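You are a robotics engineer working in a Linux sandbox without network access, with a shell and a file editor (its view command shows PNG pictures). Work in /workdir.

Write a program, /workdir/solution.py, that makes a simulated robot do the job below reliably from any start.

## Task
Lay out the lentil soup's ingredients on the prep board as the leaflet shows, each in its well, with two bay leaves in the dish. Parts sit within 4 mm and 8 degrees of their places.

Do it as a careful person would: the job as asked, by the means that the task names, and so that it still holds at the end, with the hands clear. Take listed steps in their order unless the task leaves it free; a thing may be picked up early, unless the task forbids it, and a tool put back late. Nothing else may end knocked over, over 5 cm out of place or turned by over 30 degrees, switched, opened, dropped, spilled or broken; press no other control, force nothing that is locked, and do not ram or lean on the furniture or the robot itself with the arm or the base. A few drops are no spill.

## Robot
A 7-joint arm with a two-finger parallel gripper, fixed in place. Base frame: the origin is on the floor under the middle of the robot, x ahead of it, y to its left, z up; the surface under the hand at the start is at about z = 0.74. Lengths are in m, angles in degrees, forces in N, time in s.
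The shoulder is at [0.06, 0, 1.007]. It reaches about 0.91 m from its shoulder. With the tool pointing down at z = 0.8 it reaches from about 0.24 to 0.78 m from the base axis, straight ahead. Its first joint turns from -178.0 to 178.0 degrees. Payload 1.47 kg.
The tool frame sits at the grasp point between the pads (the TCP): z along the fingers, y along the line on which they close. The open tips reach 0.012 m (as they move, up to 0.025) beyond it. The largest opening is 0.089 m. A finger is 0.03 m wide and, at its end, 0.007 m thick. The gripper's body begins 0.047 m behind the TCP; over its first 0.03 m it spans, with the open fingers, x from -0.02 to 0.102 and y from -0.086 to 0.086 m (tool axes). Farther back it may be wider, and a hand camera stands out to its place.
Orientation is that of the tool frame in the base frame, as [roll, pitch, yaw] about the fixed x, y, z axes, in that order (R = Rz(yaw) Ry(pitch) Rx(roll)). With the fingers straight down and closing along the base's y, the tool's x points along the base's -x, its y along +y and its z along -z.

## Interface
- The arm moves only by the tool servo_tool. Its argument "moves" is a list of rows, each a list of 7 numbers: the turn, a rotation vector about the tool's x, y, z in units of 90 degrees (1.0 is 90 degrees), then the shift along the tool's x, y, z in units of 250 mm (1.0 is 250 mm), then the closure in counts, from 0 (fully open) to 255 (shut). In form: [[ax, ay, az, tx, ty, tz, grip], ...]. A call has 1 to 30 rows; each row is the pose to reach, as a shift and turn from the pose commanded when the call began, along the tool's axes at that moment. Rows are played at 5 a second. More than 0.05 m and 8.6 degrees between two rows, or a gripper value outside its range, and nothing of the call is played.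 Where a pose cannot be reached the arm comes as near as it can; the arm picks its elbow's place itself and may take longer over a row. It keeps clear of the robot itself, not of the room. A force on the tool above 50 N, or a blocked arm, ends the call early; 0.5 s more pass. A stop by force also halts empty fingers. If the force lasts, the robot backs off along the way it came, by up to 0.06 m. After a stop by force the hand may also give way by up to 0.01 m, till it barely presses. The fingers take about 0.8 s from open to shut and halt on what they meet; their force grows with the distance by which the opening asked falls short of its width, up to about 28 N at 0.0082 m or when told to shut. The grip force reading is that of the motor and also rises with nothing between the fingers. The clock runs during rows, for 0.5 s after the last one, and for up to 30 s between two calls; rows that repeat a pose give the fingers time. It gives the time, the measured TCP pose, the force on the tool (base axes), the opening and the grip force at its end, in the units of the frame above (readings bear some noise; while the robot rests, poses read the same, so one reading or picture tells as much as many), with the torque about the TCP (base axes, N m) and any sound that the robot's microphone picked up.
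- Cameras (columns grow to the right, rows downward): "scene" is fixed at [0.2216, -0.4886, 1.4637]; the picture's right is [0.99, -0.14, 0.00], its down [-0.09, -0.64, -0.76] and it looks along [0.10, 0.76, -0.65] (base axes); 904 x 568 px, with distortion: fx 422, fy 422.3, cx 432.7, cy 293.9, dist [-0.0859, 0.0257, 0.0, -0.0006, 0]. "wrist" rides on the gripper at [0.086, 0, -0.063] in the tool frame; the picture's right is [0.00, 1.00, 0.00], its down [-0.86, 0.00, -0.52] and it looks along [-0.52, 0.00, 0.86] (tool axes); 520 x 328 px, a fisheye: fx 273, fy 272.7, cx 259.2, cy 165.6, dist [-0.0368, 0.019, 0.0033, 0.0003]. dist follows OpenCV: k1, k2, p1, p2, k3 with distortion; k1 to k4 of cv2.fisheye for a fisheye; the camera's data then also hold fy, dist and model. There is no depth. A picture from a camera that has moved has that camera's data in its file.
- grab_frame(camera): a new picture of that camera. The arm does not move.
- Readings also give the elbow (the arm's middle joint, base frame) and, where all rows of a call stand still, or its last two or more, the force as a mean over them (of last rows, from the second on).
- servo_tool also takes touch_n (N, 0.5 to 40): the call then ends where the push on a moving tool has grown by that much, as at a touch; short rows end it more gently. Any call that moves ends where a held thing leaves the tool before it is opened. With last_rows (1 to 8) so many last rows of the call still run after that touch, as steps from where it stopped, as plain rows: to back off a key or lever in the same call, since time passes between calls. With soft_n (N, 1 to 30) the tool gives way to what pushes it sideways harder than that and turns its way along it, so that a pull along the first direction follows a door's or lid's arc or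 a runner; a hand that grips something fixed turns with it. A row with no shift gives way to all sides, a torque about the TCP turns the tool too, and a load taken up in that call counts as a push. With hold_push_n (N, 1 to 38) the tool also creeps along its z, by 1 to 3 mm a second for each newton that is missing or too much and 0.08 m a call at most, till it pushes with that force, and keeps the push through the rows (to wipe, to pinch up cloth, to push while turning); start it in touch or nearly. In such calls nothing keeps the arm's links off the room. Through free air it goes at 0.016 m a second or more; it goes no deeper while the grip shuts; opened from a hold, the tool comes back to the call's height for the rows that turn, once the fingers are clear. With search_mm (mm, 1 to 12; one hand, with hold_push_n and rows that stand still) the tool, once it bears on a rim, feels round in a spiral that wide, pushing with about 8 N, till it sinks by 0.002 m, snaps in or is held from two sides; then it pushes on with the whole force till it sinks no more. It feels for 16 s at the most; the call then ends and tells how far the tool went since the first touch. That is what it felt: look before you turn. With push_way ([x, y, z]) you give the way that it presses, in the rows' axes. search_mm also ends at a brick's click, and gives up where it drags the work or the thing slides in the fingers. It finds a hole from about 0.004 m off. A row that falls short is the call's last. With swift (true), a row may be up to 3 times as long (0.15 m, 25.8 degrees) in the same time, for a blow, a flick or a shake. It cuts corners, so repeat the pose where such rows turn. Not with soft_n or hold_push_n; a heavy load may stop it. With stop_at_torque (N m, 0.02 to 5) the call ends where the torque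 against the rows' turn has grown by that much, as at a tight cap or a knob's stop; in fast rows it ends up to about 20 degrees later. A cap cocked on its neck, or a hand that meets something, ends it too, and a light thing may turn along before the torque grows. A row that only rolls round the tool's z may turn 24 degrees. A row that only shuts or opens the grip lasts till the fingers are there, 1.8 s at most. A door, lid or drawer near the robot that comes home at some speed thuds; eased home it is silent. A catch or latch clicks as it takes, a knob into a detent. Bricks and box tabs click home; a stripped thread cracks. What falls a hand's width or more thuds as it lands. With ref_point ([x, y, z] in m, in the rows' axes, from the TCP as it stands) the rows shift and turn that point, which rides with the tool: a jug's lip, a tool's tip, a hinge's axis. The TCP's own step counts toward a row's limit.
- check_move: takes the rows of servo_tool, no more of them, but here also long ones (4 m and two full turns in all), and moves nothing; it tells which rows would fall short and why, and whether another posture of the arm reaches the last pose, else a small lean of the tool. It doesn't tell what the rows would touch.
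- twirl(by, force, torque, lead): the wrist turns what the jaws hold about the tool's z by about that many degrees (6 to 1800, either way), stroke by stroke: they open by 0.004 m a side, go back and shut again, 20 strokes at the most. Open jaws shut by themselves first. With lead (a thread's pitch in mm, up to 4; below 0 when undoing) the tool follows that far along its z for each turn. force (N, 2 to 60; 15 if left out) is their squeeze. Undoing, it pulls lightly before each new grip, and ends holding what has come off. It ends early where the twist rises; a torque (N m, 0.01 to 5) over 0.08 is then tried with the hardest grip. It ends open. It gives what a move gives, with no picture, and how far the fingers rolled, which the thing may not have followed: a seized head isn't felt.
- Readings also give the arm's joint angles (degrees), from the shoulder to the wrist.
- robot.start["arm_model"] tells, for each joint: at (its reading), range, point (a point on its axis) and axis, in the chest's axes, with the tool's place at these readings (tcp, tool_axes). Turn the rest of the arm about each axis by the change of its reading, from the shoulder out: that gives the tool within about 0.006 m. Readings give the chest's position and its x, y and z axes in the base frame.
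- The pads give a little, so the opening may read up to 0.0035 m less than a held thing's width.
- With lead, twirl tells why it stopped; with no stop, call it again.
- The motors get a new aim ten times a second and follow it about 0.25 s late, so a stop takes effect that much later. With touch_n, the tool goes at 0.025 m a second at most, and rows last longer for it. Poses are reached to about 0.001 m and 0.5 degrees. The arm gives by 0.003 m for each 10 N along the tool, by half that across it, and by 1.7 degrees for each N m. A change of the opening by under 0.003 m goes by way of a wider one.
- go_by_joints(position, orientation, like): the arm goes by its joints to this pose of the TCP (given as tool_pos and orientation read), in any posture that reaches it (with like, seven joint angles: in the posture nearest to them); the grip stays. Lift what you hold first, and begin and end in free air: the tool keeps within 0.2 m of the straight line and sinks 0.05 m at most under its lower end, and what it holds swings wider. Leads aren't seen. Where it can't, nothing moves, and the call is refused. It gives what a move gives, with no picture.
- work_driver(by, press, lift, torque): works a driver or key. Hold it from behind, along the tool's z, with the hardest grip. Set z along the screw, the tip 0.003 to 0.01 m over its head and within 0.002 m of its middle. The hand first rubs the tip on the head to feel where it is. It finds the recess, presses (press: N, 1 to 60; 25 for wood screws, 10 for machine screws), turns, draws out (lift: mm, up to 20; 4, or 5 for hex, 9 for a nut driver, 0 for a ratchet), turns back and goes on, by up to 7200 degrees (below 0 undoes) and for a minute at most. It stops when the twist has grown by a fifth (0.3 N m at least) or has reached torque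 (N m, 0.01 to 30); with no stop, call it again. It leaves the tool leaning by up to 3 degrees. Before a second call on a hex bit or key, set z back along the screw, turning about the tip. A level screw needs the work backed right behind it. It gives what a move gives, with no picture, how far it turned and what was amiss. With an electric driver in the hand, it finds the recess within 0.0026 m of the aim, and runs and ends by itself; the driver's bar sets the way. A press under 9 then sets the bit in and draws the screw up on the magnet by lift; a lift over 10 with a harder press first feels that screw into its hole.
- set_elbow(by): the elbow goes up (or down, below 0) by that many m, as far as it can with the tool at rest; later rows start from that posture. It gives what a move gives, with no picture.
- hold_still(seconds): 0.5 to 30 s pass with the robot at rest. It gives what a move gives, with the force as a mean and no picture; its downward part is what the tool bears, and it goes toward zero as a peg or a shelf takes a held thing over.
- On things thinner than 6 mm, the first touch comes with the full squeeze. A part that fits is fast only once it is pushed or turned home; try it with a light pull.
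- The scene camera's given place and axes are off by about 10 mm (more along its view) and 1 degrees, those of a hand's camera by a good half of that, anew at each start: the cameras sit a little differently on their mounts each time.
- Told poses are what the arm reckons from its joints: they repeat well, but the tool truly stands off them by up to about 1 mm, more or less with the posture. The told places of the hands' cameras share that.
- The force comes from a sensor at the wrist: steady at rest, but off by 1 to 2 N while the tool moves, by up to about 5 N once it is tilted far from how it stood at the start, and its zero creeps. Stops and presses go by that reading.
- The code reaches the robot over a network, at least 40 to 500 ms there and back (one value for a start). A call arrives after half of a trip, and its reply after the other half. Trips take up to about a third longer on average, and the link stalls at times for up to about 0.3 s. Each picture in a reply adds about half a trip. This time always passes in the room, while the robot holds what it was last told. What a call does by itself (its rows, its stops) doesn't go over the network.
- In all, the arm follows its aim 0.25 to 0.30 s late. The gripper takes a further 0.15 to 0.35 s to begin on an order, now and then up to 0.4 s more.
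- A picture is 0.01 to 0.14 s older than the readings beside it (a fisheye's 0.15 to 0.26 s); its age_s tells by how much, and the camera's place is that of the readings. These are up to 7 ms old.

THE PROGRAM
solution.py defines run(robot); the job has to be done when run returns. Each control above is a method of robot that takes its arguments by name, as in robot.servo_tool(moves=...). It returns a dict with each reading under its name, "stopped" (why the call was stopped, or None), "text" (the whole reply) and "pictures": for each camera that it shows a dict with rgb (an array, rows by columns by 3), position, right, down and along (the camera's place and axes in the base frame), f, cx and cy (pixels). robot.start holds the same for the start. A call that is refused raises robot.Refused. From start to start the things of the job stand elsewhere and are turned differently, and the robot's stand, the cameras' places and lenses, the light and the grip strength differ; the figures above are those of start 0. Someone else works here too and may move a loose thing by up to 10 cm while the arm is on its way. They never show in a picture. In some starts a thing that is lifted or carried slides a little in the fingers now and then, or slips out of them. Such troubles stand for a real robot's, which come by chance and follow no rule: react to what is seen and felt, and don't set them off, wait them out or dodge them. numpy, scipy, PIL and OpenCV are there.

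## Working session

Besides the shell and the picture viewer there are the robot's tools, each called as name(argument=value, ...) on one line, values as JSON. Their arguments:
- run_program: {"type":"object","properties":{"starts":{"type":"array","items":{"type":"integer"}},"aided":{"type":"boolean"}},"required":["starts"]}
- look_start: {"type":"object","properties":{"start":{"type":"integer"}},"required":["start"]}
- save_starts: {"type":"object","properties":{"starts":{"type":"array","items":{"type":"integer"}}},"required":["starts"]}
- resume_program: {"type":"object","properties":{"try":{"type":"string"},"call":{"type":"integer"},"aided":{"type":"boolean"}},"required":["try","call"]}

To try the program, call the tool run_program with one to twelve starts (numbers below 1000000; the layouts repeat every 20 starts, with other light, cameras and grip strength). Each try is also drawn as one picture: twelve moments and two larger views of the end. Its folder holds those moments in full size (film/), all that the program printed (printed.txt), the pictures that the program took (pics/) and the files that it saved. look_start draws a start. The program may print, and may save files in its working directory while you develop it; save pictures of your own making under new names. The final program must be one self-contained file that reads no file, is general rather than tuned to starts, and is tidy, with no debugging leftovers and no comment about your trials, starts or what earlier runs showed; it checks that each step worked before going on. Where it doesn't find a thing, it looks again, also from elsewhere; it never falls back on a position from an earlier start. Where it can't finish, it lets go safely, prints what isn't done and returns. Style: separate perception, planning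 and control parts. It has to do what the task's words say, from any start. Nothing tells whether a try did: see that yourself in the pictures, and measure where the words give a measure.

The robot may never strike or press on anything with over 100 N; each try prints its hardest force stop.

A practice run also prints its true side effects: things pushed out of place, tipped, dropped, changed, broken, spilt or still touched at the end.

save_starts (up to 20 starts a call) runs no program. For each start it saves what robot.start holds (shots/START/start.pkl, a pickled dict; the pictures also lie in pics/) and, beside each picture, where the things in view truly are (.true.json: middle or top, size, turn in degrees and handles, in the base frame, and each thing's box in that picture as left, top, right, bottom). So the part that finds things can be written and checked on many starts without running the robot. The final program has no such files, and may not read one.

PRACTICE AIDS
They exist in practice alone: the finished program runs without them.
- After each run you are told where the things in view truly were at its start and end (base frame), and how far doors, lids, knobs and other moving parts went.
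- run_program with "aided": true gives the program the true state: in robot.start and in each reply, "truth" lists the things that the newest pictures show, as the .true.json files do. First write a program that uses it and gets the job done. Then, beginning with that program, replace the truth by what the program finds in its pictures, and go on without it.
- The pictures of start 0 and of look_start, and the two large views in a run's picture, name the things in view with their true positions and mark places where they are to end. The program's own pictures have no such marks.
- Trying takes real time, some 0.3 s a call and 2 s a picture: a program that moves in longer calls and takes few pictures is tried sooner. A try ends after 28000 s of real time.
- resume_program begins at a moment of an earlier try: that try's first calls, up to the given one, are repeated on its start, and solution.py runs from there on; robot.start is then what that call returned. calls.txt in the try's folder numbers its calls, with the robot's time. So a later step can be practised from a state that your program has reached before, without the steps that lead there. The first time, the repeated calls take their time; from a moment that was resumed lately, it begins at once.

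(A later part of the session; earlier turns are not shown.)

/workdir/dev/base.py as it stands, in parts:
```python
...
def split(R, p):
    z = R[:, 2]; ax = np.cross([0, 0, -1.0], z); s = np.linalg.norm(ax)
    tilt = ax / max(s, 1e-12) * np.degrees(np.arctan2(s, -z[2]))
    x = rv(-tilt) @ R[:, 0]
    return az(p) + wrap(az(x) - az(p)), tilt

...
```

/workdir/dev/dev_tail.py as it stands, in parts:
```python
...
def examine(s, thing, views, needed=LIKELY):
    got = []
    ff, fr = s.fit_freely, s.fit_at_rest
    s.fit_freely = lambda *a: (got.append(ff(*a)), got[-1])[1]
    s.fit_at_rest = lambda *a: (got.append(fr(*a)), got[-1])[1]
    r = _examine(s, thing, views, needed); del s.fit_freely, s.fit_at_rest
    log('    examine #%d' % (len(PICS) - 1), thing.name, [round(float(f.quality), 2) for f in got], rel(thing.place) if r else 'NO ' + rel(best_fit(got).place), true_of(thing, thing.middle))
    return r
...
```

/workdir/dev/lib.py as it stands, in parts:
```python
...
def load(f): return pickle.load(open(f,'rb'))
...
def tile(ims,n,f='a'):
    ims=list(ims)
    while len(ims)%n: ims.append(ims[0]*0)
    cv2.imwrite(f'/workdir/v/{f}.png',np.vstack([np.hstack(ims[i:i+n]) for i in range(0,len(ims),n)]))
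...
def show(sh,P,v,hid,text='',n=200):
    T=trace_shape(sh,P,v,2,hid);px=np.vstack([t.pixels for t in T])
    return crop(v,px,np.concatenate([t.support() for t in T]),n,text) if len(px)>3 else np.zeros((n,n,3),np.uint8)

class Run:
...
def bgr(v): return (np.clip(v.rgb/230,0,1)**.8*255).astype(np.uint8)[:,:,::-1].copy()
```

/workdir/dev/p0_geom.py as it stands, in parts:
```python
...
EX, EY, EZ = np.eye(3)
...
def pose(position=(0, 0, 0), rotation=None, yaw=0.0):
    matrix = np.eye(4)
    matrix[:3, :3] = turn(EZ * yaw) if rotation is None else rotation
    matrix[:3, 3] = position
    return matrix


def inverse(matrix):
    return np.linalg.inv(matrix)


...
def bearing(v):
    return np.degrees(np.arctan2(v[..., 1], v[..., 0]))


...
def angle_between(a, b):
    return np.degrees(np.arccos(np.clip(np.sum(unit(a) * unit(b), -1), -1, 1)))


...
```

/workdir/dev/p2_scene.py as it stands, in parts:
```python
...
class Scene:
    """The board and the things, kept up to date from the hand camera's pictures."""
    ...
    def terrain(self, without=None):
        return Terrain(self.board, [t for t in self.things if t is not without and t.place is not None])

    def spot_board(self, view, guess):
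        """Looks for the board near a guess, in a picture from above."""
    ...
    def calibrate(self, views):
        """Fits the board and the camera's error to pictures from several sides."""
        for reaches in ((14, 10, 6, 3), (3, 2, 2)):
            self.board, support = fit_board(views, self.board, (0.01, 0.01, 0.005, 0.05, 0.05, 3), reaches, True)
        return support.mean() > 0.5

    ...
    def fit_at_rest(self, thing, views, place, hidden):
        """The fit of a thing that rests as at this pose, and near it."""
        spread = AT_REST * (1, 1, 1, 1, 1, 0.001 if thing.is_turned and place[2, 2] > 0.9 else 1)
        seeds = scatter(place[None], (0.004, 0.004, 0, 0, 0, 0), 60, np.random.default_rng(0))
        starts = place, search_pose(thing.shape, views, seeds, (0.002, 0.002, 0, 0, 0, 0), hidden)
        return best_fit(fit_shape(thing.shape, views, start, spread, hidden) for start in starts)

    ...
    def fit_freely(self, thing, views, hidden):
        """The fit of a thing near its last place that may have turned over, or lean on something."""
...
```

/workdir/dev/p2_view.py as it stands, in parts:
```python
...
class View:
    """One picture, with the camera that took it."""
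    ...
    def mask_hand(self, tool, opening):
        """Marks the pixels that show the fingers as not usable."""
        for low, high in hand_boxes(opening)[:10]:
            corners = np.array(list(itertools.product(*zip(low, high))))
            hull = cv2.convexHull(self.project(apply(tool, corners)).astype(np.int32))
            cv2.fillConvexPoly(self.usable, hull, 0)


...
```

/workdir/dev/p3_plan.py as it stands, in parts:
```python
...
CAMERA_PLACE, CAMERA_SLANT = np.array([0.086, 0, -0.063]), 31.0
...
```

View /workdir/v/a.png

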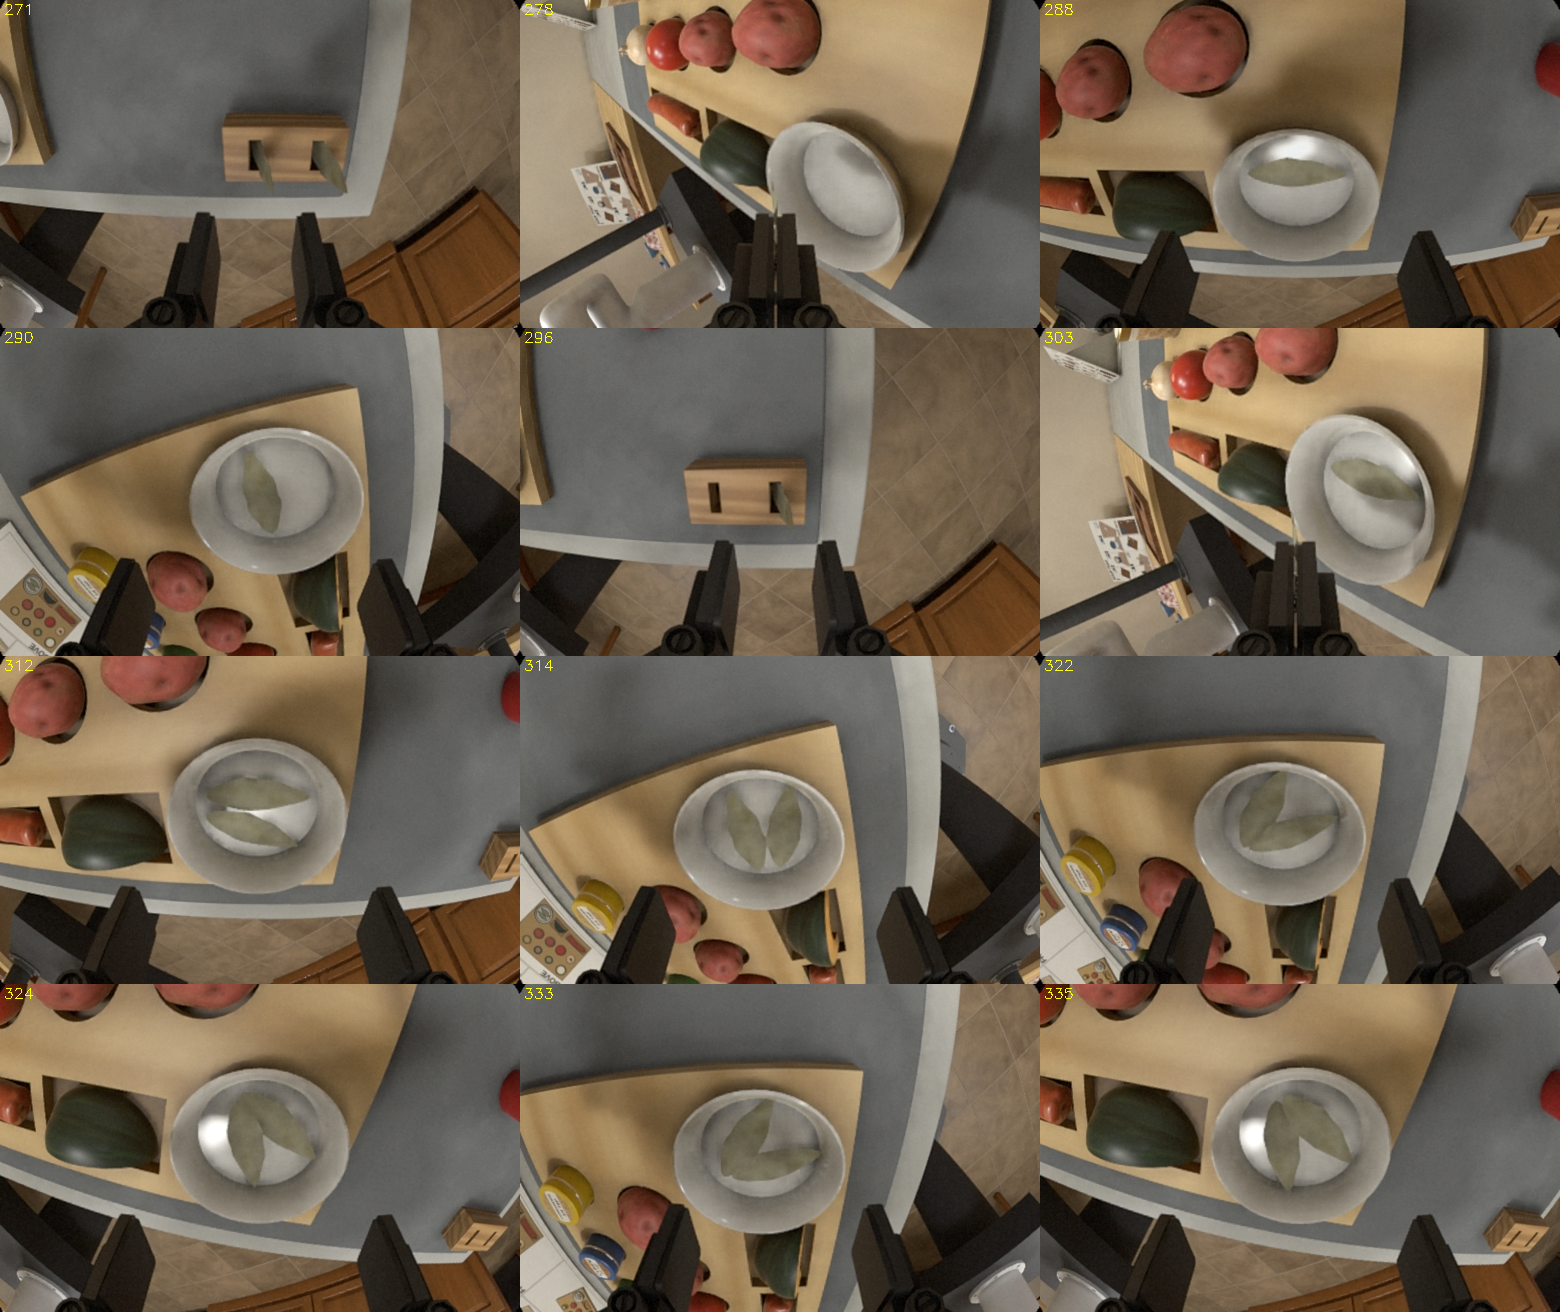

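```bash
cd /workdir/dev; cat p2_view.py p2_fit.py; cat /workdir/runs/025_start203/pics/611_wrist.json
```

```text
# =============================================================================
# Perception: pictures, and fitting shapes to them.
# =============================================================================

def nudge(step):
    """The pose of a small shift (the first three figures) and turn (the last three)."""
    return pose(step[:3], turn(step[3:6]))


CAMERA_SPREAD = np.array([0.007, 0.007, 0.012, 0.8, 0.8, 0.8])  # how far a camera may sit off its told place


class Camera:
    """What is learnt about a camera: the error of its told place, and how it shows the slate's grey."""

    def __init__(self):
        self.error, self.grey = np.zeros(6), np.full(3, 75.0)


class View:
    """One picture, with the camera that took it."""

    def __init__(self, picture, camera):
        axes = np.array([picture[key] for key in ("right", "down", "along")]).T
        self.told = pose(picture["position"], Rotation.from_matrix(axes).as_matrix())
        self.camera, self.maps = camera, {}
        self.focal = np.array([picture["f"], picture.get("fy", picture["f"])])
        self.middle = np.array([picture["cx"], picture["cy"]])
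        self.dist = np.array(picture.get("dist", np.zeros(5)), float)
        self.fisheye = picture.get("model") == "fisheye"
        self.rgb = np.asarray(picture["rgb"], np.float32)
        self.usable = np.zeros(self.rgb.shape[:2], np.float32)
        self.usable[2:-2, 2:-2] = 1

    @property
    def eye(self):
        return apply(self.told, self.camera.error[:3])

    def colours(self):
        """Hue, saturation and lightness of each pixel."""
        logs = np.log((cv2.GaussianBlur(self.rgb, (0, 0), 0.7) + 4) / (self.camera.grey + 4).astype(np.float32))
        a, b = logs[..., 0] - logs[..., 1], logs[..., 1] - logs[..., 2]
        return np.degrees(np.arctan2(b, a)), np.hypot(a, b), logs.mean(-1)

    def likeness(self, *paints):
        """How much each pixel looks like one of these paints, from 0 to 1."""
        if paints not in self.maps and len(paints) > 1:
            self.maps[paints] = np.max([self.likeness(paint) for paint in paints], axis=0)
        elif paints not in self.maps:
            hue, saturation, lightness = (np.maximum(np.maximum(low - value, value - high), 0)
                                          for value, (low, high) in zip(self.colours, PAINTS[paints[0]]))
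            off = (np.radians(hue) * self.colours[1]) ** 2 + saturation ** 2 + (lightness / 5) ** 2
            self.maps[paints] = 1 / (1 + (off / 0.035 ** 2) ** 2)
        return self.maps[paints]

    def project(self, points, change=0.0):
        """The pixels of points of the base frame; far outside for points that the lens can't see."""
        q = apply(inverse(self.told @ nudge(self.camera.error + change)), points)
        radius = np.maximum(np.hypot(q[..., 0], q[..., 1]), 1e-9)
        angle, k = np.arctan2(radius, q[..., 2]), self.dist
        if self.fisheye:
            bent = angle * np.polyval([k[3], k[2], k[1], k[0], 1], angle ** 2)
        else:
            bent = np.tan(angle) * np.polyval([k[4], k[1], k[0], 1], np.tan(angle) ** 2)
        bent = np.where(angle < (1.3 if self.fisheye else 1.0), bent, 20)
        return q[..., :2] * (bent / radius)[..., None] * self.focal + self.middle

    def mask_hand(self, tool, opening):
        """Marks the pixels that show the fingers as not usable."""
        for low, high in hand_boxes(opening)[:10]:
            corners = np.array(list(itertools.product(*zip(low, high))))
            hull = cv2.convexHull(self.project(apply(tool, corners)).astype(np.int32))
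            cv2.fillConvexPoly(self.usable, hull, 0)


def sample(image, pixels):
    """The image's values at pixels, interpolated; 0 outside of it."""
    flat = pixels.reshape(-1, 2).astype(np.float32)
    padded = np.zeros((len(flat) // 1024 + 1, 1024, 2), np.float32)
    padded.reshape(-1, 2)[:len(flat)] = flat
    values = cv2.remap(image, padded, None, cv2.INTER_LINEAR)
    return values.reshape(-1, *image.shape[2:])[:len(flat)].reshape(pixels.shape[:-1] + image.shape[2:])


def level_grid(middle, half, pitch):
    """A level grid of points round a middle point, rows by columns by 3."""
    x, y = np.meshgrid(*[np.arange(-round(h / pitch), round(h / pitch) + 1) * pitch for h in half])
    return np.stack([x, y, np.zeros_like(x)], -1) + middle


def board_candidates(view, middle, half, pitch, count):
    """Rough poses of the board at a given height, the best first, by matching its drawing."""
    grid = level_grid(middle, (half, half), pitch)
    pixels = view.project(grid)
    colour = np.log(sample(view.rgb, pixels) + 10)
    seen = sample(view.usable, pixels) > 0.99
    features = np.dstack([colour[..., 0], 2 * (colour[..., 0] - colour[..., 2])])
    features[~seen] = np.median(features[seen], axis=0)
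    patch = level_grid(np.zeros(3), (0.26, 0.26), pitch)
    found = []
    for yaw in range(0, 360, 4):
        local = patch @ turn(EZ * yaw)
        inside, height = box_distance(local, BOARD_HALF), ground_height(local)
        score = 0
        for channel, drawing, where in ((0, inside < 0, inside < 0.035), (1, inside < 0, inside < 0.035),
                                        (0, height == 0, inside < -0.008)):
            weights = where.astype(np.float32)
            match = cv2.matchTemplate(features[..., channel], drawing.astype(np.float32), cv2.TM_CCOEFF_NORMED,
                                      mask=weights)
            score = score + np.clip(np.nan_to_num(match, posinf=0, neginf=0), -1, 1) / 3
        row, column = np.unravel_index(score.argmax(), score.shape)
        found.append((score.max(), pose(grid[row + len(patch) // 2, column + len(patch) // 2], yaw=yaw)))
    kept = []
    for score, board in sorted(found, key=lambda item: -item[0]):
        if all(gap(board, other)[0] > 0.15 for _, other in kept):
            kept.append((score, board))
    return kept[:count]


class Trace:
    """Where one picture shows edges near the expected outline of a shape."""

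    def __init__(self, view, place, points, normals, reach, paints):
        pixels = view.project(apply(place, points))
        offsets = np.arange(-reach - 3, reach + 3.1, 0.5)
        lines = pixels[:, None] + offsets[:, None] * normals[:, None]
        usable = ndimage.minimum_filter1d(sample(view.usable, lines), 7, axis=1) > 0.99
        keep = usable[:, len(offsets) // 2]
        light = (sample(view.rgb, lines) / 255) ** GAMMA
        slopes = ndimage.gaussian_filter1d(light, 1.3, axis=1, order=1)
        brightness = ndimage.uniform_filter1d(light.mean(-1), 13, axis=1) + 0.01
        if paints:
            inner, outer = (sample(view.likeness(*paints), lines + side * normals[:, None]) for side in (-2, 2))
            size, credit = np.linalg.norm(slopes, axis=-1), (0.1 + 0.9 * inner) * (1 - 0.7 * outer)
        else:
            size, credit = -slopes[..., 0], 1.0
        before, here, after = size[:, :-2], size[:, 1:-1], size[:, 2:]
        peak = (here > before) & (here >= after) & usable[:, 1:-1] & (np.abs(offsets[1:-1]) <= reach)
        contrast = (np.maximum(here, 0) * (credit / brightness)[:, 1:-1] * peak) ** 2
        self.view, self.points, self.normals, self.pixels = view, points[keep], normals[keep], pixels[keep]
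        self.offsets = (offsets[1:-1] + 0.25 * peak * (before - after) / np.minimum(before - 2 * here + after, -1e-6))[keep]
        self.weights = (contrast / (contrast.max(1, keepdims=True, initial=0) + FAINT_EDGE ** 2))[keep]

    def rates(self, place, with_camera=False):
        """How the outline moves along its normals with the shape's pose and the camera's error."""
        sizes = np.array([1e-5] * 3 + [1e-3] * 3)
        moved = [self.view.project(apply(place @ nudge(step), self.points)) for step in np.diag(sizes)]
        if with_camera:
            moved += [self.view.project(apply(place, self.points), step) for step in np.diag(CAMERA_SPREAD / 1000)]
            sizes = np.r_[sizes, CAMERA_SPREAD / 1000]
        return np.sum((np.array(moved) - self.pixels) * self.normals, -1).T / sizes

    def pull(self, expected, blur):
        """For each point, the offset of the edges near the expected offset, and how sure that is."""
        weights = self.weights * np.exp(-0.5 * ((self.offsets - expected[:, None]) / blur) ** 2)
        total = weights.sum(1)
        return np.sum(weights * self.offsets, 1) / (total + 1e-12), total / (total + 0.15)

    def support(self):
        """For each point, whether an edge lies on it."""
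        return np.any((self.weights > 0.2) & (np.abs(self.offsets) < 1.0), axis=1)


GAMMA = 1.9
FAINT_EDGE = 0.025
EDGE_ERROR = 1.0
BATCH = 250


def solve_edges(traces, rates, reach, stiffness, lead):
    """The step that lays outlines on their edges, against a stiffness that draws the step toward -lead."""
    step = np.zeros(len(lead))
    for blur in np.geomspace(max(reach / 2, 0.8), max(reach / 6, 0.6), 6):
        matrix, vector = stiffness.copy(), -stiffness @ lead
        for trace, rate in zip(traces, rates):
            offsets, sure = trace.pull(rate @ step, blur)
            weighted = rate.T * sure / max(EDGE_ERROR, blur) ** 2
            matrix += weighted @ rate
            vector += weighted @ offsets
        step = np.linalg.solve(matrix, vector)
    return step


def trace_board(view, board, reach):
    points, outward = board_edges()
    placed, outward = apply(board, points), outward @ board[:3, :3].T
    pixels = view.project(placed)
    normals = unit(view.project(placed + 1e-4 * np.cross(outward, EZ)) - pixels) @ [[0, 1], [-1, 0]]
    normals *= np.sign(np.sum(normals * (view.project(placed + 1e-4 * outward) - pixels), 1, keepdims=True))
    return Trace(view, board, points, normals, reach, None)


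def fit_board(views, board, spread, reaches, with_camera=False):
    """The board's pose and the share of its edges that bear it out; can also correct the camera's error."""
    error = views[0].camera.error
    stiffness = np.diag(np.r_[spread, CAMERA_SPREAD if with_camera else []] ** -2.0)
    lead = np.r_[np.zeros(6), error if with_camera else []]
    for reach in reaches:
        traces = [trace_board(view, board, reach) for view in views]
        step = solve_edges(traces, [trace.rates(board, with_camera) for trace in traces], reach, stiffness, lead)
        board, lead = board @ nudge(step), lead + step
        if with_camera:
            error += step[6:]
    return board, np.concatenate([trace.support() for trace in traces])


def loop_normals(pixels):
    """The outward normals of a closed loop of pixels."""
    normals = unit(np.roll(pixels, -1, 0) - np.roll(pixels, 1, 0)) @ [[0, 1], [-1, 0]]
    return normals * np.sign(np.sum(normals * (pixels - pixels.mean(0))))


def outline(shape, place, view, spacing=3.0):
    """Points of a shape that lie on its outline in a picture, and the outline's normals there."""
    loops, hulls = [], []
    for piece in shape.pieces:
        pixels = view.project(apply(place, piece)).astype(np.float32)
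        order = cv2.convexHull(pixels, returnPoints=False)[:, 0]
        hulls.append(pixels[order])
        order = np.r_[order, order[0]]
        lengths = np.r_[0, np.cumsum(np.linalg.norm(np.diff(pixels[order], axis=0), axis=1))]
        stops = np.linspace(0, lengths[-1], int(np.clip(lengths[-1] / spacing, 12, 120)), endpoint=False)
        loops.append(np.transpose([np.interp(stops, lengths, column) for column in piece[order].T]))
    points, normals = [], []
    for index, loop in enumerate(loops):
        pixels = view.project(apply(place, loop))
        others = hulls[:index] + hulls[index + 1:]
        free = np.array([all(cv2.pointPolygonTest(hull, tuple(pixel), True) < 0.3 for hull in others) for pixel in pixels])
        points.append(loop[free])
        normals.append(loop_normals(pixels)[free])
    return np.vstack(points), np.vstack(normals)


def trace_shape(shape, place, view, reach, hidden):
    """The traces of a shape's outline and label in a picture, without the points that other things hide."""
    points, normals = outline(shape, place, view)
    lines = [(points, normals, shape.paints)]
    if shape.label and angle_between(place[:3, 2], view.eye - apply(place, shape.label[0][0])) < 65:
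        points, paint = shape.label
        lines.append((points, -loop_normals(view.project(apply(place, points))), (paint,)))
    free = [~hidden(apply(place, points), view.eye) for points, _, _ in lines]
    return [Trace(view, place, points[ok], normals[ok], reach, paints) for (points, normals, paints), ok in zip(lines, free)]


def paint_scores(shape, places, views, count=SKIN_SPOTS, hidden=None):
    """For each pose, the share of the skin that shows its paints, and the share of its surroundings that does."""
    if len(places) > BATCH:
        return np.hstack([paint_scores(shape, places[first:first + BATCH], views, count, hidden)
                          for first in range(0, len(places), BATCH)])
    spots, corners = carried(places, shape.spots[:count]), carried(places, shape.corners)
    normals = shape.normals[:count] @ places[:, :3, :3].transpose(0, 2, 1)
    paints, ways, sums = shape.spot_paints[:count], ring(12)[:, :2], np.zeros((4, len(places)))
    for view in views:
        pixels = view.project(spots)
        like = np.full(pixels.shape[:2], 0.6)
        for paint in shape.paints:
            like[:, paints == paint] = sample(view.likeness(paint), pixels[:, paints == paint])
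        weights = np.maximum(np.sum(normals * unit(view.eye - spots), -1), 0) * sample(view.usable, pixels)
        if hidden:
            weights *= ~hidden(spots, view.eye)
        pixels = view.project(corners)
        rim = np.take_along_axis(pixels, (pixels @ ways.T).argmax(1)[..., None], 1) + 4.5 * ways
        rim = np.hstack([rim, (rim + np.roll(rim, 1, 1)) / 2])
        seen = sample(view.usable, rim)
        beside = seen * sample(view.likeness(*shape.paints), rim)
        sums += [np.sum(weights * like, 1), weights.sum(1), beside.sum(1), seen.sum(1)]
    return sums[0] / (sums[1] + 0.01 * count), sums[2] / (sums[3] + 1)


def share_seen(shape, place, view, hidden):
    """The share of a shape's upper side that a picture shows."""
    spots = apply(place, shape.spots[shape.normals @ place[2, :3] > 0])
    return np.mean(sample(view.usable, view.project(spots)) * ~hidden(spots, view.eye))


def scatter(places, spread, count, random):
    """Copies of poses, shifted and turned at random about the base's axes."""
    copies = np.repeat(places, count, 0)
    steps = random.normal(size=(len(copies), 6)) * spread
    copies[:, :3, :3] = turn(steps[:, 3:]) @ copies[:, :3, :3]
    copies[:, :3, 3] += steps[:, :3]
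    return copies


def search_pose(shape, views, seeds, spread, hidden=None):
    """The pose near one of the seeds at which the shape's paints match the pictures best."""
    random, places = np.random.default_rng(0), np.array(seeds)
    for scale, keep, copies, count in ((1, 12, 20, 150), (0.6, 8, 20, 300), (0.35, 4, 25, 300), (0.2, 1, 0, 600)):
        own, beside = paint_scores(shape, places, views, count, hidden)
        order = np.argsort(beside - own)[:keep]
        places = np.vstack([places[order], scatter(places[order], np.multiply(spread, scale), copies, random)])
    return places[0]


# A fitted pose; its quality is the share of the outline that lies on edges times that of the skin in its paint.
Fit = collections.namedtuple("Fit", "place quality")


def best_fit(fits):
    return max(fits, key=lambda fit: fit.quality)


def fit_shape(shape, views, place, spread, hidden, axes=np.eye(3), reaches=(5, 3, 2)):
    """Lays a shape's outline on the edges in the pictures; the spread is along and about the given axes."""
    into = np.kron(np.eye(2), place[:3, :3].T @ axes)
    stiffness, lead = into @ np.diag(np.array(spread, float) ** -2) @ into.T, np.zeros(6)
    for reach in reaches:
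        traces = [trace for view in views for trace in trace_shape(shape, place, view, reach, hidden)]
        step = solve_edges(traces, [trace.rates(place) for trace in traces], reach, stiffness, lead)
        place, lead = place @ nudge(step), lead + step
    support = np.concatenate([trace.support() for trace in traces])
    own, _ = paint_scores(shape, place[None], views, hidden=hidden)
    return Fit(place, own[0] * support.sum() / (len(support) + 3))


def rough_poses(shape, view, cells, postures, count):
    """Poses on these ground points, in one of the postures, at which the shape's paints show best."""
    lifts = -np.min(postures[:, 2] @ shape.spots.T, axis=1)
    like = ndimage.maximum_filter(cv2.blur(view.likeness(*shape.paints) * view.usable, (5, 5)), 21)
    shown = sample(like, view.project(cells + EZ * np.median(lifts)))
    cell, posture = np.nonzero(np.tile(shown > 0.5, (len(postures), 1)).T)
    chosen = np.random.default_rng(0).permutation(len(cell))[:15000]
    places = np.tile(np.eye(4), (len(chosen), 1, 1))
    places[:, :3, :3] = postures[posture[chosen]]
    places[:, :3, 3] = cells[cell[chosen]] + np.outer(lifts[posture[chosen]], EZ)
    own, beside = paint_scores(shape, places, [view], 100)
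    places, groups = places[np.argsort(beside - own)], []
    while len(places) and len(groups) < count:
        near = np.linalg.norm(places[:, :3, 3] - places[0, :3, 3], axis=1) < 0.03
        groups.append(places[near][:150])
        places = places[~near]
    return groups
{"position": [0.5286, 0.221, 1.0308], "right": [0.7112, -0.703, -0.003], "down": [-0.7031, -0.7112, -0.0039], "along": [0.0006, 0.0049, -1.0], "f": 273.0, "cx": 259.2, "cy": 165.6, "fy": 272.7, "dist": [-0.0368, 0.019, 0.0033, 0.0003], "model": "fisheye", "age_s": 0.181}
```

```bash
cd /workdir/dev; cat p0_geom.py | sed -n 1,125p; cat p1_shapes.py
```

```text
"""Lays out the lentil soup's ingredients on the prep board, in the leaflet's order.

Perception fits models of the board and the things to the hand camera's pictures.  Planning chooses
grasps, viewpoints and routes over a height map.  Control moves each part, looks whether it sits in its
place, and finds it and moves it again where it doesn't.
"""

import collections
import contextlib
import functools
import itertools

import cv2
import numpy as np
from scipy import ndimage
from scipy.interpolate import CubicSpline
from scipy.spatial.transform import Rotation

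# =============================================================================
# Geometry.  Poses are 4 x 4 matrices; lengths are in m and angles in degrees.
# =============================================================================

MM = 0.001
EX, EY, EZ = np.eye(3)


def unit(v):
    return v / np.maximum(np.linalg.norm(v, axis=-1, keepdims=True), 1e-12)


def turn(vector):
    """The rotation matrix of a rotation vector."""
    return Rotation.from_rotvec(np.asarray(vector, float), degrees=True).as_matrix()


def turn_vector(matrix):
    return Rotation.from_matrix(matrix).as_rotvec(degrees=True)


def pose(position=(0, 0, 0), rotation=None, yaw=0.0):
    matrix = np.eye(4)
    matrix[:3, :3] = turn(EZ * yaw) if rotation is None else rotation
    matrix[:3, 3] = position
    return matrix


def inverse(matrix):
    return np.linalg.inv(matrix)


def apply(matrix, points):
    return np.asarray(points, float) @ matrix[:3, :3].T + matrix[:3, 3]


def carried(matrices, points):
    """The same points at each of these poses."""
    return points @ matrices[:, :3, :3].transpose(0, 2, 1) + matrices[:, None, :3, 3]


def shifted(matrix, shift):
    return pose(matrix[:3, 3] + shift, matrix[:3, :3])


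def wrap(angle):
    return (angle + 180.0) % 360.0 - 180.0


def bearing(v):
    return np.degrees(np.arctan2(v[..., 1], v[..., 0]))


def heading(angle):
    return np.array([np.cos(np.radians(angle)), np.sin(np.radians(angle)), 0.0])


def angle_between(a, b):
    return np.degrees(np.arccos(np.clip(np.sum(unit(a) * unit(b), -1), -1, 1)))


def turn_between(a, b):
    """The least rotation that takes one direction into another."""
    return turn(unit(np.cross(a, b)) * angle_between(a, b))


def gap(a, b):
    """How far two poses are apart: distance and angle."""
    return np.linalg.norm(a[:3, 3] - b[:3, 3]), np.linalg.norm(turn_vector(a[:3, :3].T @ b[:3, :3]))


FINGERS_DOWN = np.diag([1.0, -1.0, -1.0])


def hand_rotation(spin, lean=0.0, toward=0.0):
    """Fingers down, camera on the side of the bearing spin; then the fingers lean toward a bearing."""
    return turn(np.cross(heading(toward), EZ) * lean) @ turn(EZ * spin) @ FINGERS_DOWN


def wrist_roll(tools):
    """The roll of the wrist that tool poses ask for; 0 with the camera facing the arm's base from beyond."""
    x, z = tools[..., :3, 0], tools[..., :3, 2]
    level = x[..., :2] + z[..., :2] * (x[..., 2] / (1 - z[..., 2]))[..., None]
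    return wrap(bearing(level) - bearing(tools[..., :2, 3]))


def blend(a, b, shares):
    """Tool poses from a to b, rolling the way that keeps the wrist off its stops."""
    ends = []
    for tool in (a, b):
        z = tool[:3, 2]
        ends.append(np.r_[tool[:3, 3], unit(np.cross(-EZ, z)) * angle_between(-EZ, z),
                          bearing(tool[:3, 3]) + wrist_roll(tool)])
    states = ends[0] + np.outer(shares, ends[1] - ends[0])
    return np.array([pose(s[:3], turn(s[3:6]) @ turn(EZ * s[6]) @ FINGERS_DOWN) for s in states])


def path_steps(a, b, shift, angle):
    """Tool poses from a (left out) to b, no farther apart than this shift and angle."""
    probe = blend(a, b, np.linspace(0, 1, 9))
    distance, sweep = np.sum([gap(p, q) for p, q in zip(probe, probe[1:])], 0)
    count = int(np.ceil(max(1, distance / shift, sweep / angle)))
    return blend(a, b, np.arange(1, count + 1) / count)


class Shape:
    """A thing's skin: a grid of points in mm whose rows are closed loops, with a paint for each point.

    Overlapping runs of rows make convex pieces.  A label is a disc on the top face: radius, height and the paint round it.
    """

    def __init__(self, grid, paints, run=None, label=None, dots=None):
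        self.grid = grid = grid * MM
        run = run or len(grid)
        self.pieces = [grid[first:first + run].reshape(-1, 3) for first in range(0, len(grid) - run + 1, run // 2)]
        self.label = label and (lathe([label[:2]], 40)[0] * MM, label[2])
        self.dots = dots
        self.cloud = ndimage.zoom(np.concatenate([grid, grid[:, :1]], 1), (3, 4, 1), order=1).reshape(-1, 3)
        self.low, self.high = grid.min((0, 1)), grid.max((0, 1))
        self.corners = grid.reshape(-1, 3)[np.unique(np.argmax(grid.reshape(-1, 3) @ directions(120).T, axis=0))]
        beside = np.roll(grid, -1, 1)
        middles = ((grid + beside)[1:] + (grid + beside)[:-1]).reshape(-1, 3) / 4
        facets = np.cross(beside[1:] - grid[:-1], beside[:-1] - grid[1:]).reshape(-1, 3) / 2
        areas = np.linalg.norm(facets, axis=1)
        chosen = np.random.default_rng(0).permutation(np.searchsorted(
            np.cumsum(areas), (np.arange(SKIN_SPOTS) + 0.5) * areas.sum() / SKIN_SPOTS))
        self.spots = middles[chosen]
        self.normals = unit(facets[chosen]) * np.sign(np.sum(facets * middles))
        self.spot_paints = np.broadcast_to(paints, grid.shape[:2])[1:].ravel()[chosen]
        self.paints = tuple(sorted(set(self.spot_paints) - {ANY}))


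# Small marks on a skin: their places and size, and the mix of red, green and blue in which they stand out.
Dots = collections.namedtuple("Dots", "points size mix")
SKIN_SPOTS = 600
ANY = "any"


def directions(count):
    """Directions spread evenly over the sphere."""
    height, angle = np.linspace(-1, 1, count), np.arange(count) * np.pi * (3 - np.sqrt(5))
    return np.c_[np.sqrt(1 - height ** 2)[:, None] * np.c_[np.cos(angle), np.sin(angle)], height]


def lathe(profile, count=47):
    """The grid of a body turned about z, from rows of (radius, height)."""
    profile = np.array(profile, float)
    return profile[:, None, :1] * ring(count) + profile[:, None, 1:] * EZ


def smooth(rows, count):
    """A smooth curve through the rows."""
    return CubicSpline(np.linspace(0, 1, len(rows)), rows)(np.linspace(0, 1, count))


def turned(*rows, label=None):
    """A body turned about z, from rows of (radius, height, the paint that leads up to them)."""
    profile, paints = [rows[0][:2]], [rows[0][2]]
    for before, row in zip(rows, rows[1:]):
        count = int(np.hypot(row[0] - before[0], row[1] - before[1]) / 4) + 1
        profile += list(np.linspace(before[:2], row[:2], count + 1)[1:])
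        paints += [row[2]] * count
    return Shape(lathe(profile), np.array(paints)[:, None], label=label)


def tin(paint):
    return turned((0, -19, ANY), (19, -19, ANY), (19.8, -18, paint), (19.8, 18, paint), (18.7, 19, paint),
                  (15, 19, paint), (0, 19, ANY), label=(14.9, 19, paint))


def bulb(profile, paint, crown):
    return Shape(lathe(np.maximum(smooth(profile, 31), (0, -21.5))), paint, dots=crown)


def potato():
    """A lumpy body whose radius is a polynomial of the direction."""
    angles = np.linspace(0, np.pi, 31)
    way = lathe(np.c_[np.sin(angles), -np.cos(angles)])
    powers = [p for p in itertools.product(range(5), repeat=3) if sum(p) in (3, 4)]
    terms = (1.0, -3.0, -2.2, 2.4, -3.9, 4.3, 0.6, -0.7, 0.1, 2.9, -0.3, 1.6, -3.0, 0.3, 1.4, 0.0, -2.1, 4.8, 0.2,
             -4.7, 5.1, 0.1, -0.3, 0.2, 4.6)
    eyes = [(-16.4, -16.2, -0.2), (2.2, -20.1, 2.1), (-4.7, 20.2, 3.5), (-14.4, 14.4, 7.1), (-15.8, -12.2, 10.4),
            (6.9, 16.8, 10.6), (16.3, 9.2, 12.8), (10.3, -12.0, 15.8)]
    radius = 21 + sum(term * np.prod(way ** power, -1) for term, power in zip(terms, powers))
    return Shape(way * radius[..., None], "potato", dots=Dots(np.array(eyes) * MM, 1.3 * MM, (-1, 0, 0)))


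def sausage():
    """Bent, with the tied tip toward -x and the outer side toward +y."""
    stations = [(0, -58.5), (7.9, -57), (11.6, -53), *[(13.8, x) for x in range(-44, 52, 10)],
                (13.6, 57), (10.3, 60), (0, 61)]
    grid = lathe(stations, 23)[..., [2, 0, 1]]
    angle, radius = grid[..., 0] / 290, 290 + grid[..., 1]
    return Shape(np.dstack([radius * np.sin(angle), radius * np.cos(angle) - 287.3, grid[..., 2]]), "sausage", 4)


def squash():
    """A wedge of a hollow fruit along x, lying on one cut face, with the other toward -y."""
    steps, angles = np.linspace(0, np.pi, 25), np.radians(np.linspace(0, 78, 11))
    x, arc = -41.3 * np.cos(steps), np.c_[np.cos(angles), 0.97 * np.sin(angles)]
    outer = (smooth([49.7, 46.6, 41.5, 40.3, 44.8], 25) * np.sin(steps))[:, None, None] * arc
    inner = 21 * np.sqrt(np.maximum(1 - (x / 26) ** 2, 0))[:, None, None] * arc[::-2]
    faces = [np.linspace(a, b, 5, axis=1)[:, 1:-1] for a, b in ((outer[:, -1], inner[:, 0]), (inner[:, -1], outer[:, 0]))]
    loops = np.concatenate([outer, faces[0], inner, faces[1]], 1) + (-20.7, -20)
    paints = ["rind"] * 10 + ["flesh"] * 4 + [ANY] * 5 + ["flesh"] * 4
    return Shape(np.dstack([np.broadcast_to(x[:, None], loops.shape[:2]), loops]), paints, 5)


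def leaf():
    """Flat, with the stalk toward -x."""
    half = smooth([1.0, 7.0, 9.8, 10.3, 9.1, 5.6, 0.7], 25)[:, None]
    loops = np.broadcast_arrays(np.linspace(-30, 30, 25)[:, None], half * ring(16)[:, 0], 0.6 * ring(16)[:, 1])
    return Shape(np.dstack(loops), "leaf")


def rack():
    """The block with two slots that the leaves stand in."""
    corners = np.array([(-1, -1), (1, -1), (1, 1), (-1, 1), (-1, -1)]) * (39.8, 19.8)
    loop = np.vstack([np.linspace(a, b, 6, endpoint=False) for a, b in zip(corners, corners[1:])])
    rows = [(1, z) for z in np.linspace(-13, 13, 5)] + [(scale, 13) for scale in (0.75, 0.5, 0.25, 0)]
    return Shape(np.array([np.c_[loop * scale, np.full(len(loop), z)] for scale, z in [(0, -13)] + rows]), "wood")


SHAPES = {
    "jar": turned((0, -43, ANY), (25, -43, ANY), (28, -40, "lentils"), (28, 24, "lentils"), (28, 31, ANY),
                  (27.8, 41.5, "gold"), (26.4, 42.8, "gold"), (22, 42.8, "gold"), (0, 42.8, "paper"), label=(22, 42.8, "gold")),
    "coriander": tin("yellow"),
    "cumin": tin("blue"),
    "oregano": tin("green"),
    "paprika": tin("red"),
    "tomato": bulb([(0, -21), (12.5, -21.3), (23, -14), (25.9, -1), (21.6, 12), (11.5, 19.5), (0, 20.8)],
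                   "tomato", Dots(EZ[None] * 20.3 * MM, 2 * MM, (0, 1, -0.6))),
    "onion": bulb([(0, -21.5), (11.5, -20), (19.7, -11.5), (24.7, 0), (22.4, 12.7), (12.5, 21.2), (0, 22.5)],
                  "onion", Dots(EZ[None] * 24 * MM, 2.5 * MM, (-1, 0, 0))),
    "potato": potato(),
    "squash": squash(),
    "sausage": sausage(),
    "dish": turned((0, -14.5, ANY), (32, -14.5, ANY), (34, -10, "china"), (46.7, 12, "china"), (46.7, 13.6, "china"),
                   (44, 13.6, "china"), (33, -10.5, "china"), (0, -10.5, "china")),
    "leaf": leaf(),
    "rack": rack()}

# Paints as ranges of hue (degrees), saturation and lightness, with the slate as the neutral grey.
PAINTS = {
    "blue": ((-145, -80), (0.14, 2.0), (-3, 0.5)),
    "red": ((0, 10), (0.50, 1.25), (-3, 1)),
    "tomato": ((8, 36), (0.90, 2.0), (-3, 1)),
    "potato": ((10, 31), (0.60, 1.0), (-3, 1)),
    "sausage": ((19, 44), (0.62, 1.45), (-3, 1)),
    "onion": ((46, 63), (0.22, 0.55), (-0.8, 2)),
    "lentils": ((48, 66), (0.22, 0.65), (-1.0, 1)),
    "wood": ((45, 68), (0.40, 0.95), (-1.2, 1)),
    "flesh": ((61, 70), (0.66, 1.2), (-1.0, 1)),
    "gold": ((66, 77), (0.52, 1.4), (-1.2, 2)),
    "yellow": ((71, 87), (0.70, 3.0), (-2, 2)),
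    "leaf": ((69, 90), (0.17, 0.45), (-1.0, 1)),
    "rind": ((73, 118), (0.18, 0.70), (-3, -0.45)),
    "green": ((86, 138), (0.42, 1.3), (-3, 1)),
    "paper": ((45, 70), (0.07, 0.22), (-0.3, 2)),
    "china": ((-180, 180), (0.0, 0.10), (0.25, 2))}
```

```bash
cd /workdir/dev; cat >> lib.py <<'E'

class Clean:
    """Pictures of a run without the dev log, by call number."""
    def __init__(s,name):
        d='/workdir/runs/'+name;calls=[int(l.split()[0]) for l in open(d+'/calls.txt') if 'grab_frame' in l]
        s.files=dict(zip(calls,[p for p in sorted(glob.glob(d+'/pics/*.png')) if not p.split('/')[-1].startswith('000')]))
        s.S=S=Scene();w=[c for c in calls if 'wrist' in s.files[c]][:3];v=[s.view(c) for c in w]
        S.spot_board(v[0],pose([.53,.222,.772],yaw=-45));S.calibrate(v)
    def view(s,c,width=.0888):
        p=json.load(open(s.files[c][:-3]+'json'));p['rgb']=cv2.imread(s.files[c])[:,:,::-1];v=View(p,s.S.camera)
        cam=pose(CAMERA_PLACE,np.array([[0,1,0],[-.857,0,-.515],[-.515,0,.857]]).T);v.tool=v.told@inverse(cam);v.mask_hand(v.tool,width);return v
def rel(S,P):
    Q=inverse(S.board)@P
    return '(%.1f %.1f %.1f y%.0f t%.0f)'%(*Q[:3,3]*1000,bearing(Q[:3,0]),angle_between(Q[:3,2],EZ))
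E
cat > t29.py <<'E'
from lib import *
r=Clean('025_start203');S=r.S
for t in S.parts: t.place=S.board@t.goal
a,b=S.parts[-2:]
S.examine(a,[r.view(288),r.view(290)]);print(rel(S,a.place))
V=[r.view(312),r.view(314)];hid=S.terrain(b).hidden
f=S.fit_freely(b,V,hid);print('free',rel(S,f.place),f.quality)
print(S.examine(b,V),rel(S,b.place))
ims=[]
for P in (b.place,b.place@pose(yaw=180)):
    f=S.fit_at_rest(b,V,P,hid);print(rel(S,f.place),f.quality)
    ims+=[show(b.shape,f.place,v,hid,'%.2f'%f.quality,380) for v in V]
tile(ims,4)
E
python3 t29.py
```

```text
(126.8 -61.6 -6.0 y-1 t1)
free (121.1 -84.0 -5.9 y160 t5) 0.7382804324134766
True (121.1 -84.0 -5.9 y160 t5)
(121.1 -84.0 -5.9 y160 t5) 0.7315225775067256
(124.0 -85.1 -5.8 y-20 t5) 0.8404361233724035
```

View /workdir/v/a.png

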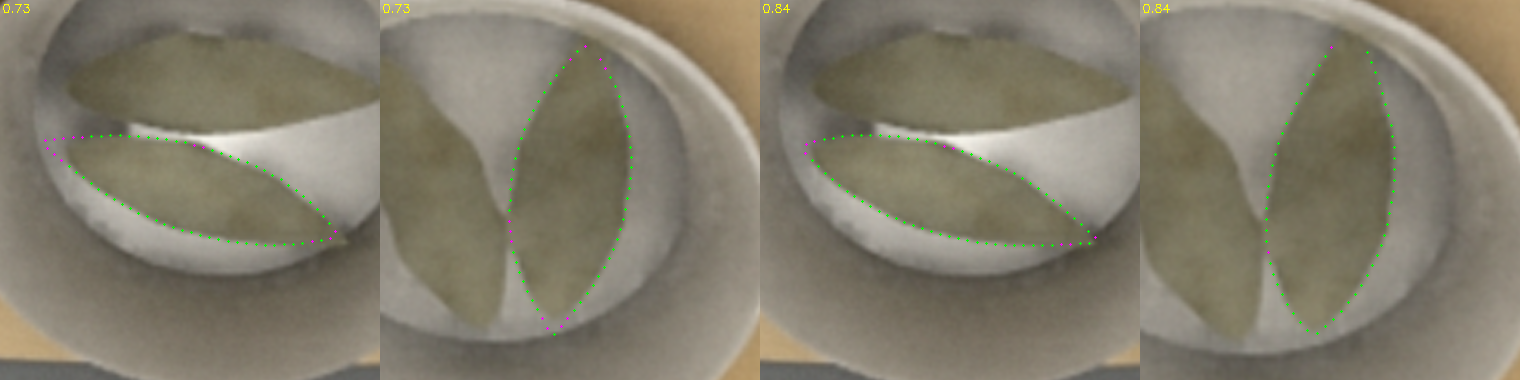

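```bash
cd /workdir/runs; for s in 53 58 60; do echo "--- $s"; grep -n -B7 -m1 "NO PLAN" 024_start$s/log.txt | cut -c1-170; done; echo --- 59; grep -n -B14 -m1 "no place" 024_start59/log.txt | cut -c1-170; echo --- 55;  grep -n -B4 -m1 "NO PLAN" 024_start55/log.txt | cut -c1-170
```

```text
--- 53
105- 336.6     grip 55.2 -> 55.7 0.2 N
106- 338.9     grip 47.2 -> 48.0 0.8 N
107- 338.9 TROUBLE in set_down dropped on purpose
108- 340.3     grip 72.0 -> 72.0 0.1 N
109- 350.3     examine #34 tomato [0.55] (-132.1 -1.3 14.5 y-23 t49) TRUE(-132.2 -1.4 14.6 y7 t48)
110- 350.3     local board (-0.1 -1.3 0.4 y0 t0)
111- 350.3     sits False [70.3  0.  48.6]
112: 350.3     NO PLAN
--- 58
159- 516.5     grip 48.9 -> 49.2 0.0 N
160- 519.0     grip 38.5 -> 38.3 0.5 N
161- 519.0 TROUBLE in set_down dropped on purpose
162- 520.5     grip 63.0 -> 63.7 0.0 N
163- 529.7     examine #53 second potato [0.71] (-138.9 -82.8 11.5 y63 t36) TRUE(-138.4 -81.6 12.5 y62 t32)
164- 529.7     local board (-0.9 1.6 0.0 y0 t0)
165- 529.7     sits False [238.3  64.9  36.5]
166: 529.7     NO PLAN
--- 60
135- 436.5     grip 48.9 -> 49.0 0.1 N
136- 438.8     grip 38.5 -> 38.0 0.0 N
137- 438.8 TROUBLE in set_down dropped on purpose
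138- 440.2     grip 63.0 -> 63.1 0.1 N
139- 449.5     examine #48 first potato [0.51] (-283.2 -88.8 0.5 y105 t139) TRUE(-284.6 -89.9 0.6 y85 t6)
140- 449.5     local board (-0.2 1.2 0.6 y-0 t0)
141- 449.5     sits False [306.3   9.  139.1]
142: 449.5     NO PLAN
--- 59
127- 457.5     examine #45 onion [0.45] NO (-135.6 -0.9 5.4 y-162 t68) TRUE(-130.5 4.1 9.7 y-143 t3)
128- 457.5     search #45 onion [0.21, 0.2, 0.12] (-49.4 -211.4 -10.5 y0 t0) TRUE(-130.5 4.1 9.7 y-143 t3)
129- 468.5     examine #47 onion [0.25] NO (-44.1 -218.9 -10.9 y158 t76) TRUE(-130.5 4.1 9.7 y-143 t3)
130- 477.7     examine #49 onion [0.25] NO (-57.3 -43.6 19.2 y-49 t64) TRUE(-130.5 4.1 9.7 y-143 t3)
131- 489.8     search #51 onion [0.25, 0.21, 0.16] (491.6 105.1 -10.4 y0 t0) TRUE(-130.5 4.1 9.7 y-143 t3)
132- 507.0     examine #53 onion [0.32] NO (495.2 136.1 -18.6 y-2 t23) TRUE(-130.5 4.1 9.7 y-143 t3)
133- 519.0     examine #55 onion [0.39] NO (-108.4 43.6 24.1 y8 t23) TRUE(-130.5 4.1 9.7 y-143 t3)
134- 523.3     search #56 onion [0.16, 0.15, 0.0] (139.5 86.9 21.5 y-0 t0) TRUE(-130.5 4.1 9.7 y-143 t3)
135- 531.6     examine #58 onion [0.19] NO (161.6 105.0 1.2 y-67 t77) TRUE(-130.5 4.1 9.7 y-143 t3)
136- 540.5     examine #60 onion [0.54] NO (-10.1 103.7 -9.0 y-86 t48) TRUE(-130.5 4.1 9.7 y-143 t3)
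137- 551.5     search #62 onion [0.32, 0.23, 0.18] (53.5 -221.8 -10.5 y-0 t0) TRUE(-130.5 4.1 9.7 y-143 t3)
138- 561.3     examine #64 onion [0.27] NO (48.5 -228.3 -30.3 y-109 t72) TRUE(-130.5 4.1 9.7 y-143 t3)
139- 572.3     examine #66 onion [0.33] NO (-347.4 -218.5 -5.5 y86 t82) TRUE(-130.5 4.1 9.7 y-143 t3)
140- 587.9     search #68 onion [0.32, 0.24, 0.22] (495.5 162.6 -10.5 y-0 t0) TRUE(-130.5 4.1 9.7 y-143 t3)
141: 587.9 TROUBLE in find there is no place to look from
--- 55
248-1007.3     grip 22.0 -> 22.0 0.1 N
249-1018.9     examine #90 second leaf [0.89, 0.72, 0.83] (347.3 -63.3 -18.1 y-12 t1) TRUE(348.8 -63.0 -17.4 y-11 t3)
250-1018.9     local board (-0.1 -1.4 0.1 y-0 t0)
251-1018.9     sits False [221.3  11.5   0.5]
252:1018.9     NO PLAN
```

```bash
cd /workdir/runs; sed -n 108,127p 024_start59/log.txt | cut -c1-150; cd ../dev; cat > t30.py <<'E'
from lib import *
ims=[]
for a in sys.argv[2:]:
    n,i=a.split(':');r=Run(n);im=bgr(r.view(int(i)));cv2.putText(im,a,(3,14),0,.5,(0,255,255));ims.append(im)
tile(ims,int(sys.argv[1]))
E
python3 t30.py 3 024_start59:44 024_start59:45 024_start53:34 024_start60:47 024_start60:48 024_start58:53
```

```text
 379.3     grip 46.2 -> 49.2 6.6 N
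 391.7 DROP onion (-182.9 -3.1 32.9 y-0 t0)
 392.9     grip 55.2 -> 55.2 0.1 N
 395.4     grip 46.2 -> 46.4 0.1 N
 395.4 TROUBLE in set_down dropped on purpose
 396.8     grip 70.0 -> 70.4 0.0 N
 407.8     examine #39 onion [0.58] (-203.0 -10.7 3.6 y97 t76) TRUE(-206.1 -10.7 -0.3 y31 t59)
 407.8     sits False [69.1  0.  75.9]
 407.8     plan lean 57/20 roll -87/138 tip 18.1 spare 0.145 target (-135.0 0.0 9.5 y-20 t0)
 418.5     follow #40 onion 0.61 (-203.1 -9.4 3.1 y116 t76) TRUE(-206.1 -10.7 -0.3 y31 t59)
 418.5     plan lean 57/20 roll -68/138 tip 18.0 spare 0.214 target (-135.0 0.0 9.5 y-20 t0)
 421.2     follow #41 onion 0.66 (-203.1 -9.6 2.8 y119 t76) TRUE(-206.1 -10.7 -0.3 y31 t59)
 421.2     plan lean 57/20 roll -66/138 tip 18.0 spare 0.224 target (-135.0 0.0 9.5 y-20 t0)
 426.7     feel short 0.5 F [-0.1, 0.2, 0.1] w 0.07
 426.7     inhand #42 q0.57 [-0.2 -0.1  0.1] [ 0. -0. -0.] (-202.8 -9.8 2.3 y119 t76) TRUE(-206.1 -10.7 -0.3 y31 t59)
 429.1     grip 46.2 -> 49.6 7.9 N
 437.9     inhand #43 q0.44 [0.2 0.2 1.3] [-0. -0.  0.] (-134.8 0.8 34.5 y-20 t0) TRUE(-136.1 -0.2 34.7 y-142 t17)
 443.9     feel short 3.2 F [-0.3, -0.3, 0.5] w 0.0496
 445.4     grip 59.6 -> 59.6 0.1 N
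 457.5     examine #45 onion [0.45] NO (-135.6 -0.9 5.4 y-162 t68) TRUE(-130.5 4.1 9.7 y-143 t3)
```

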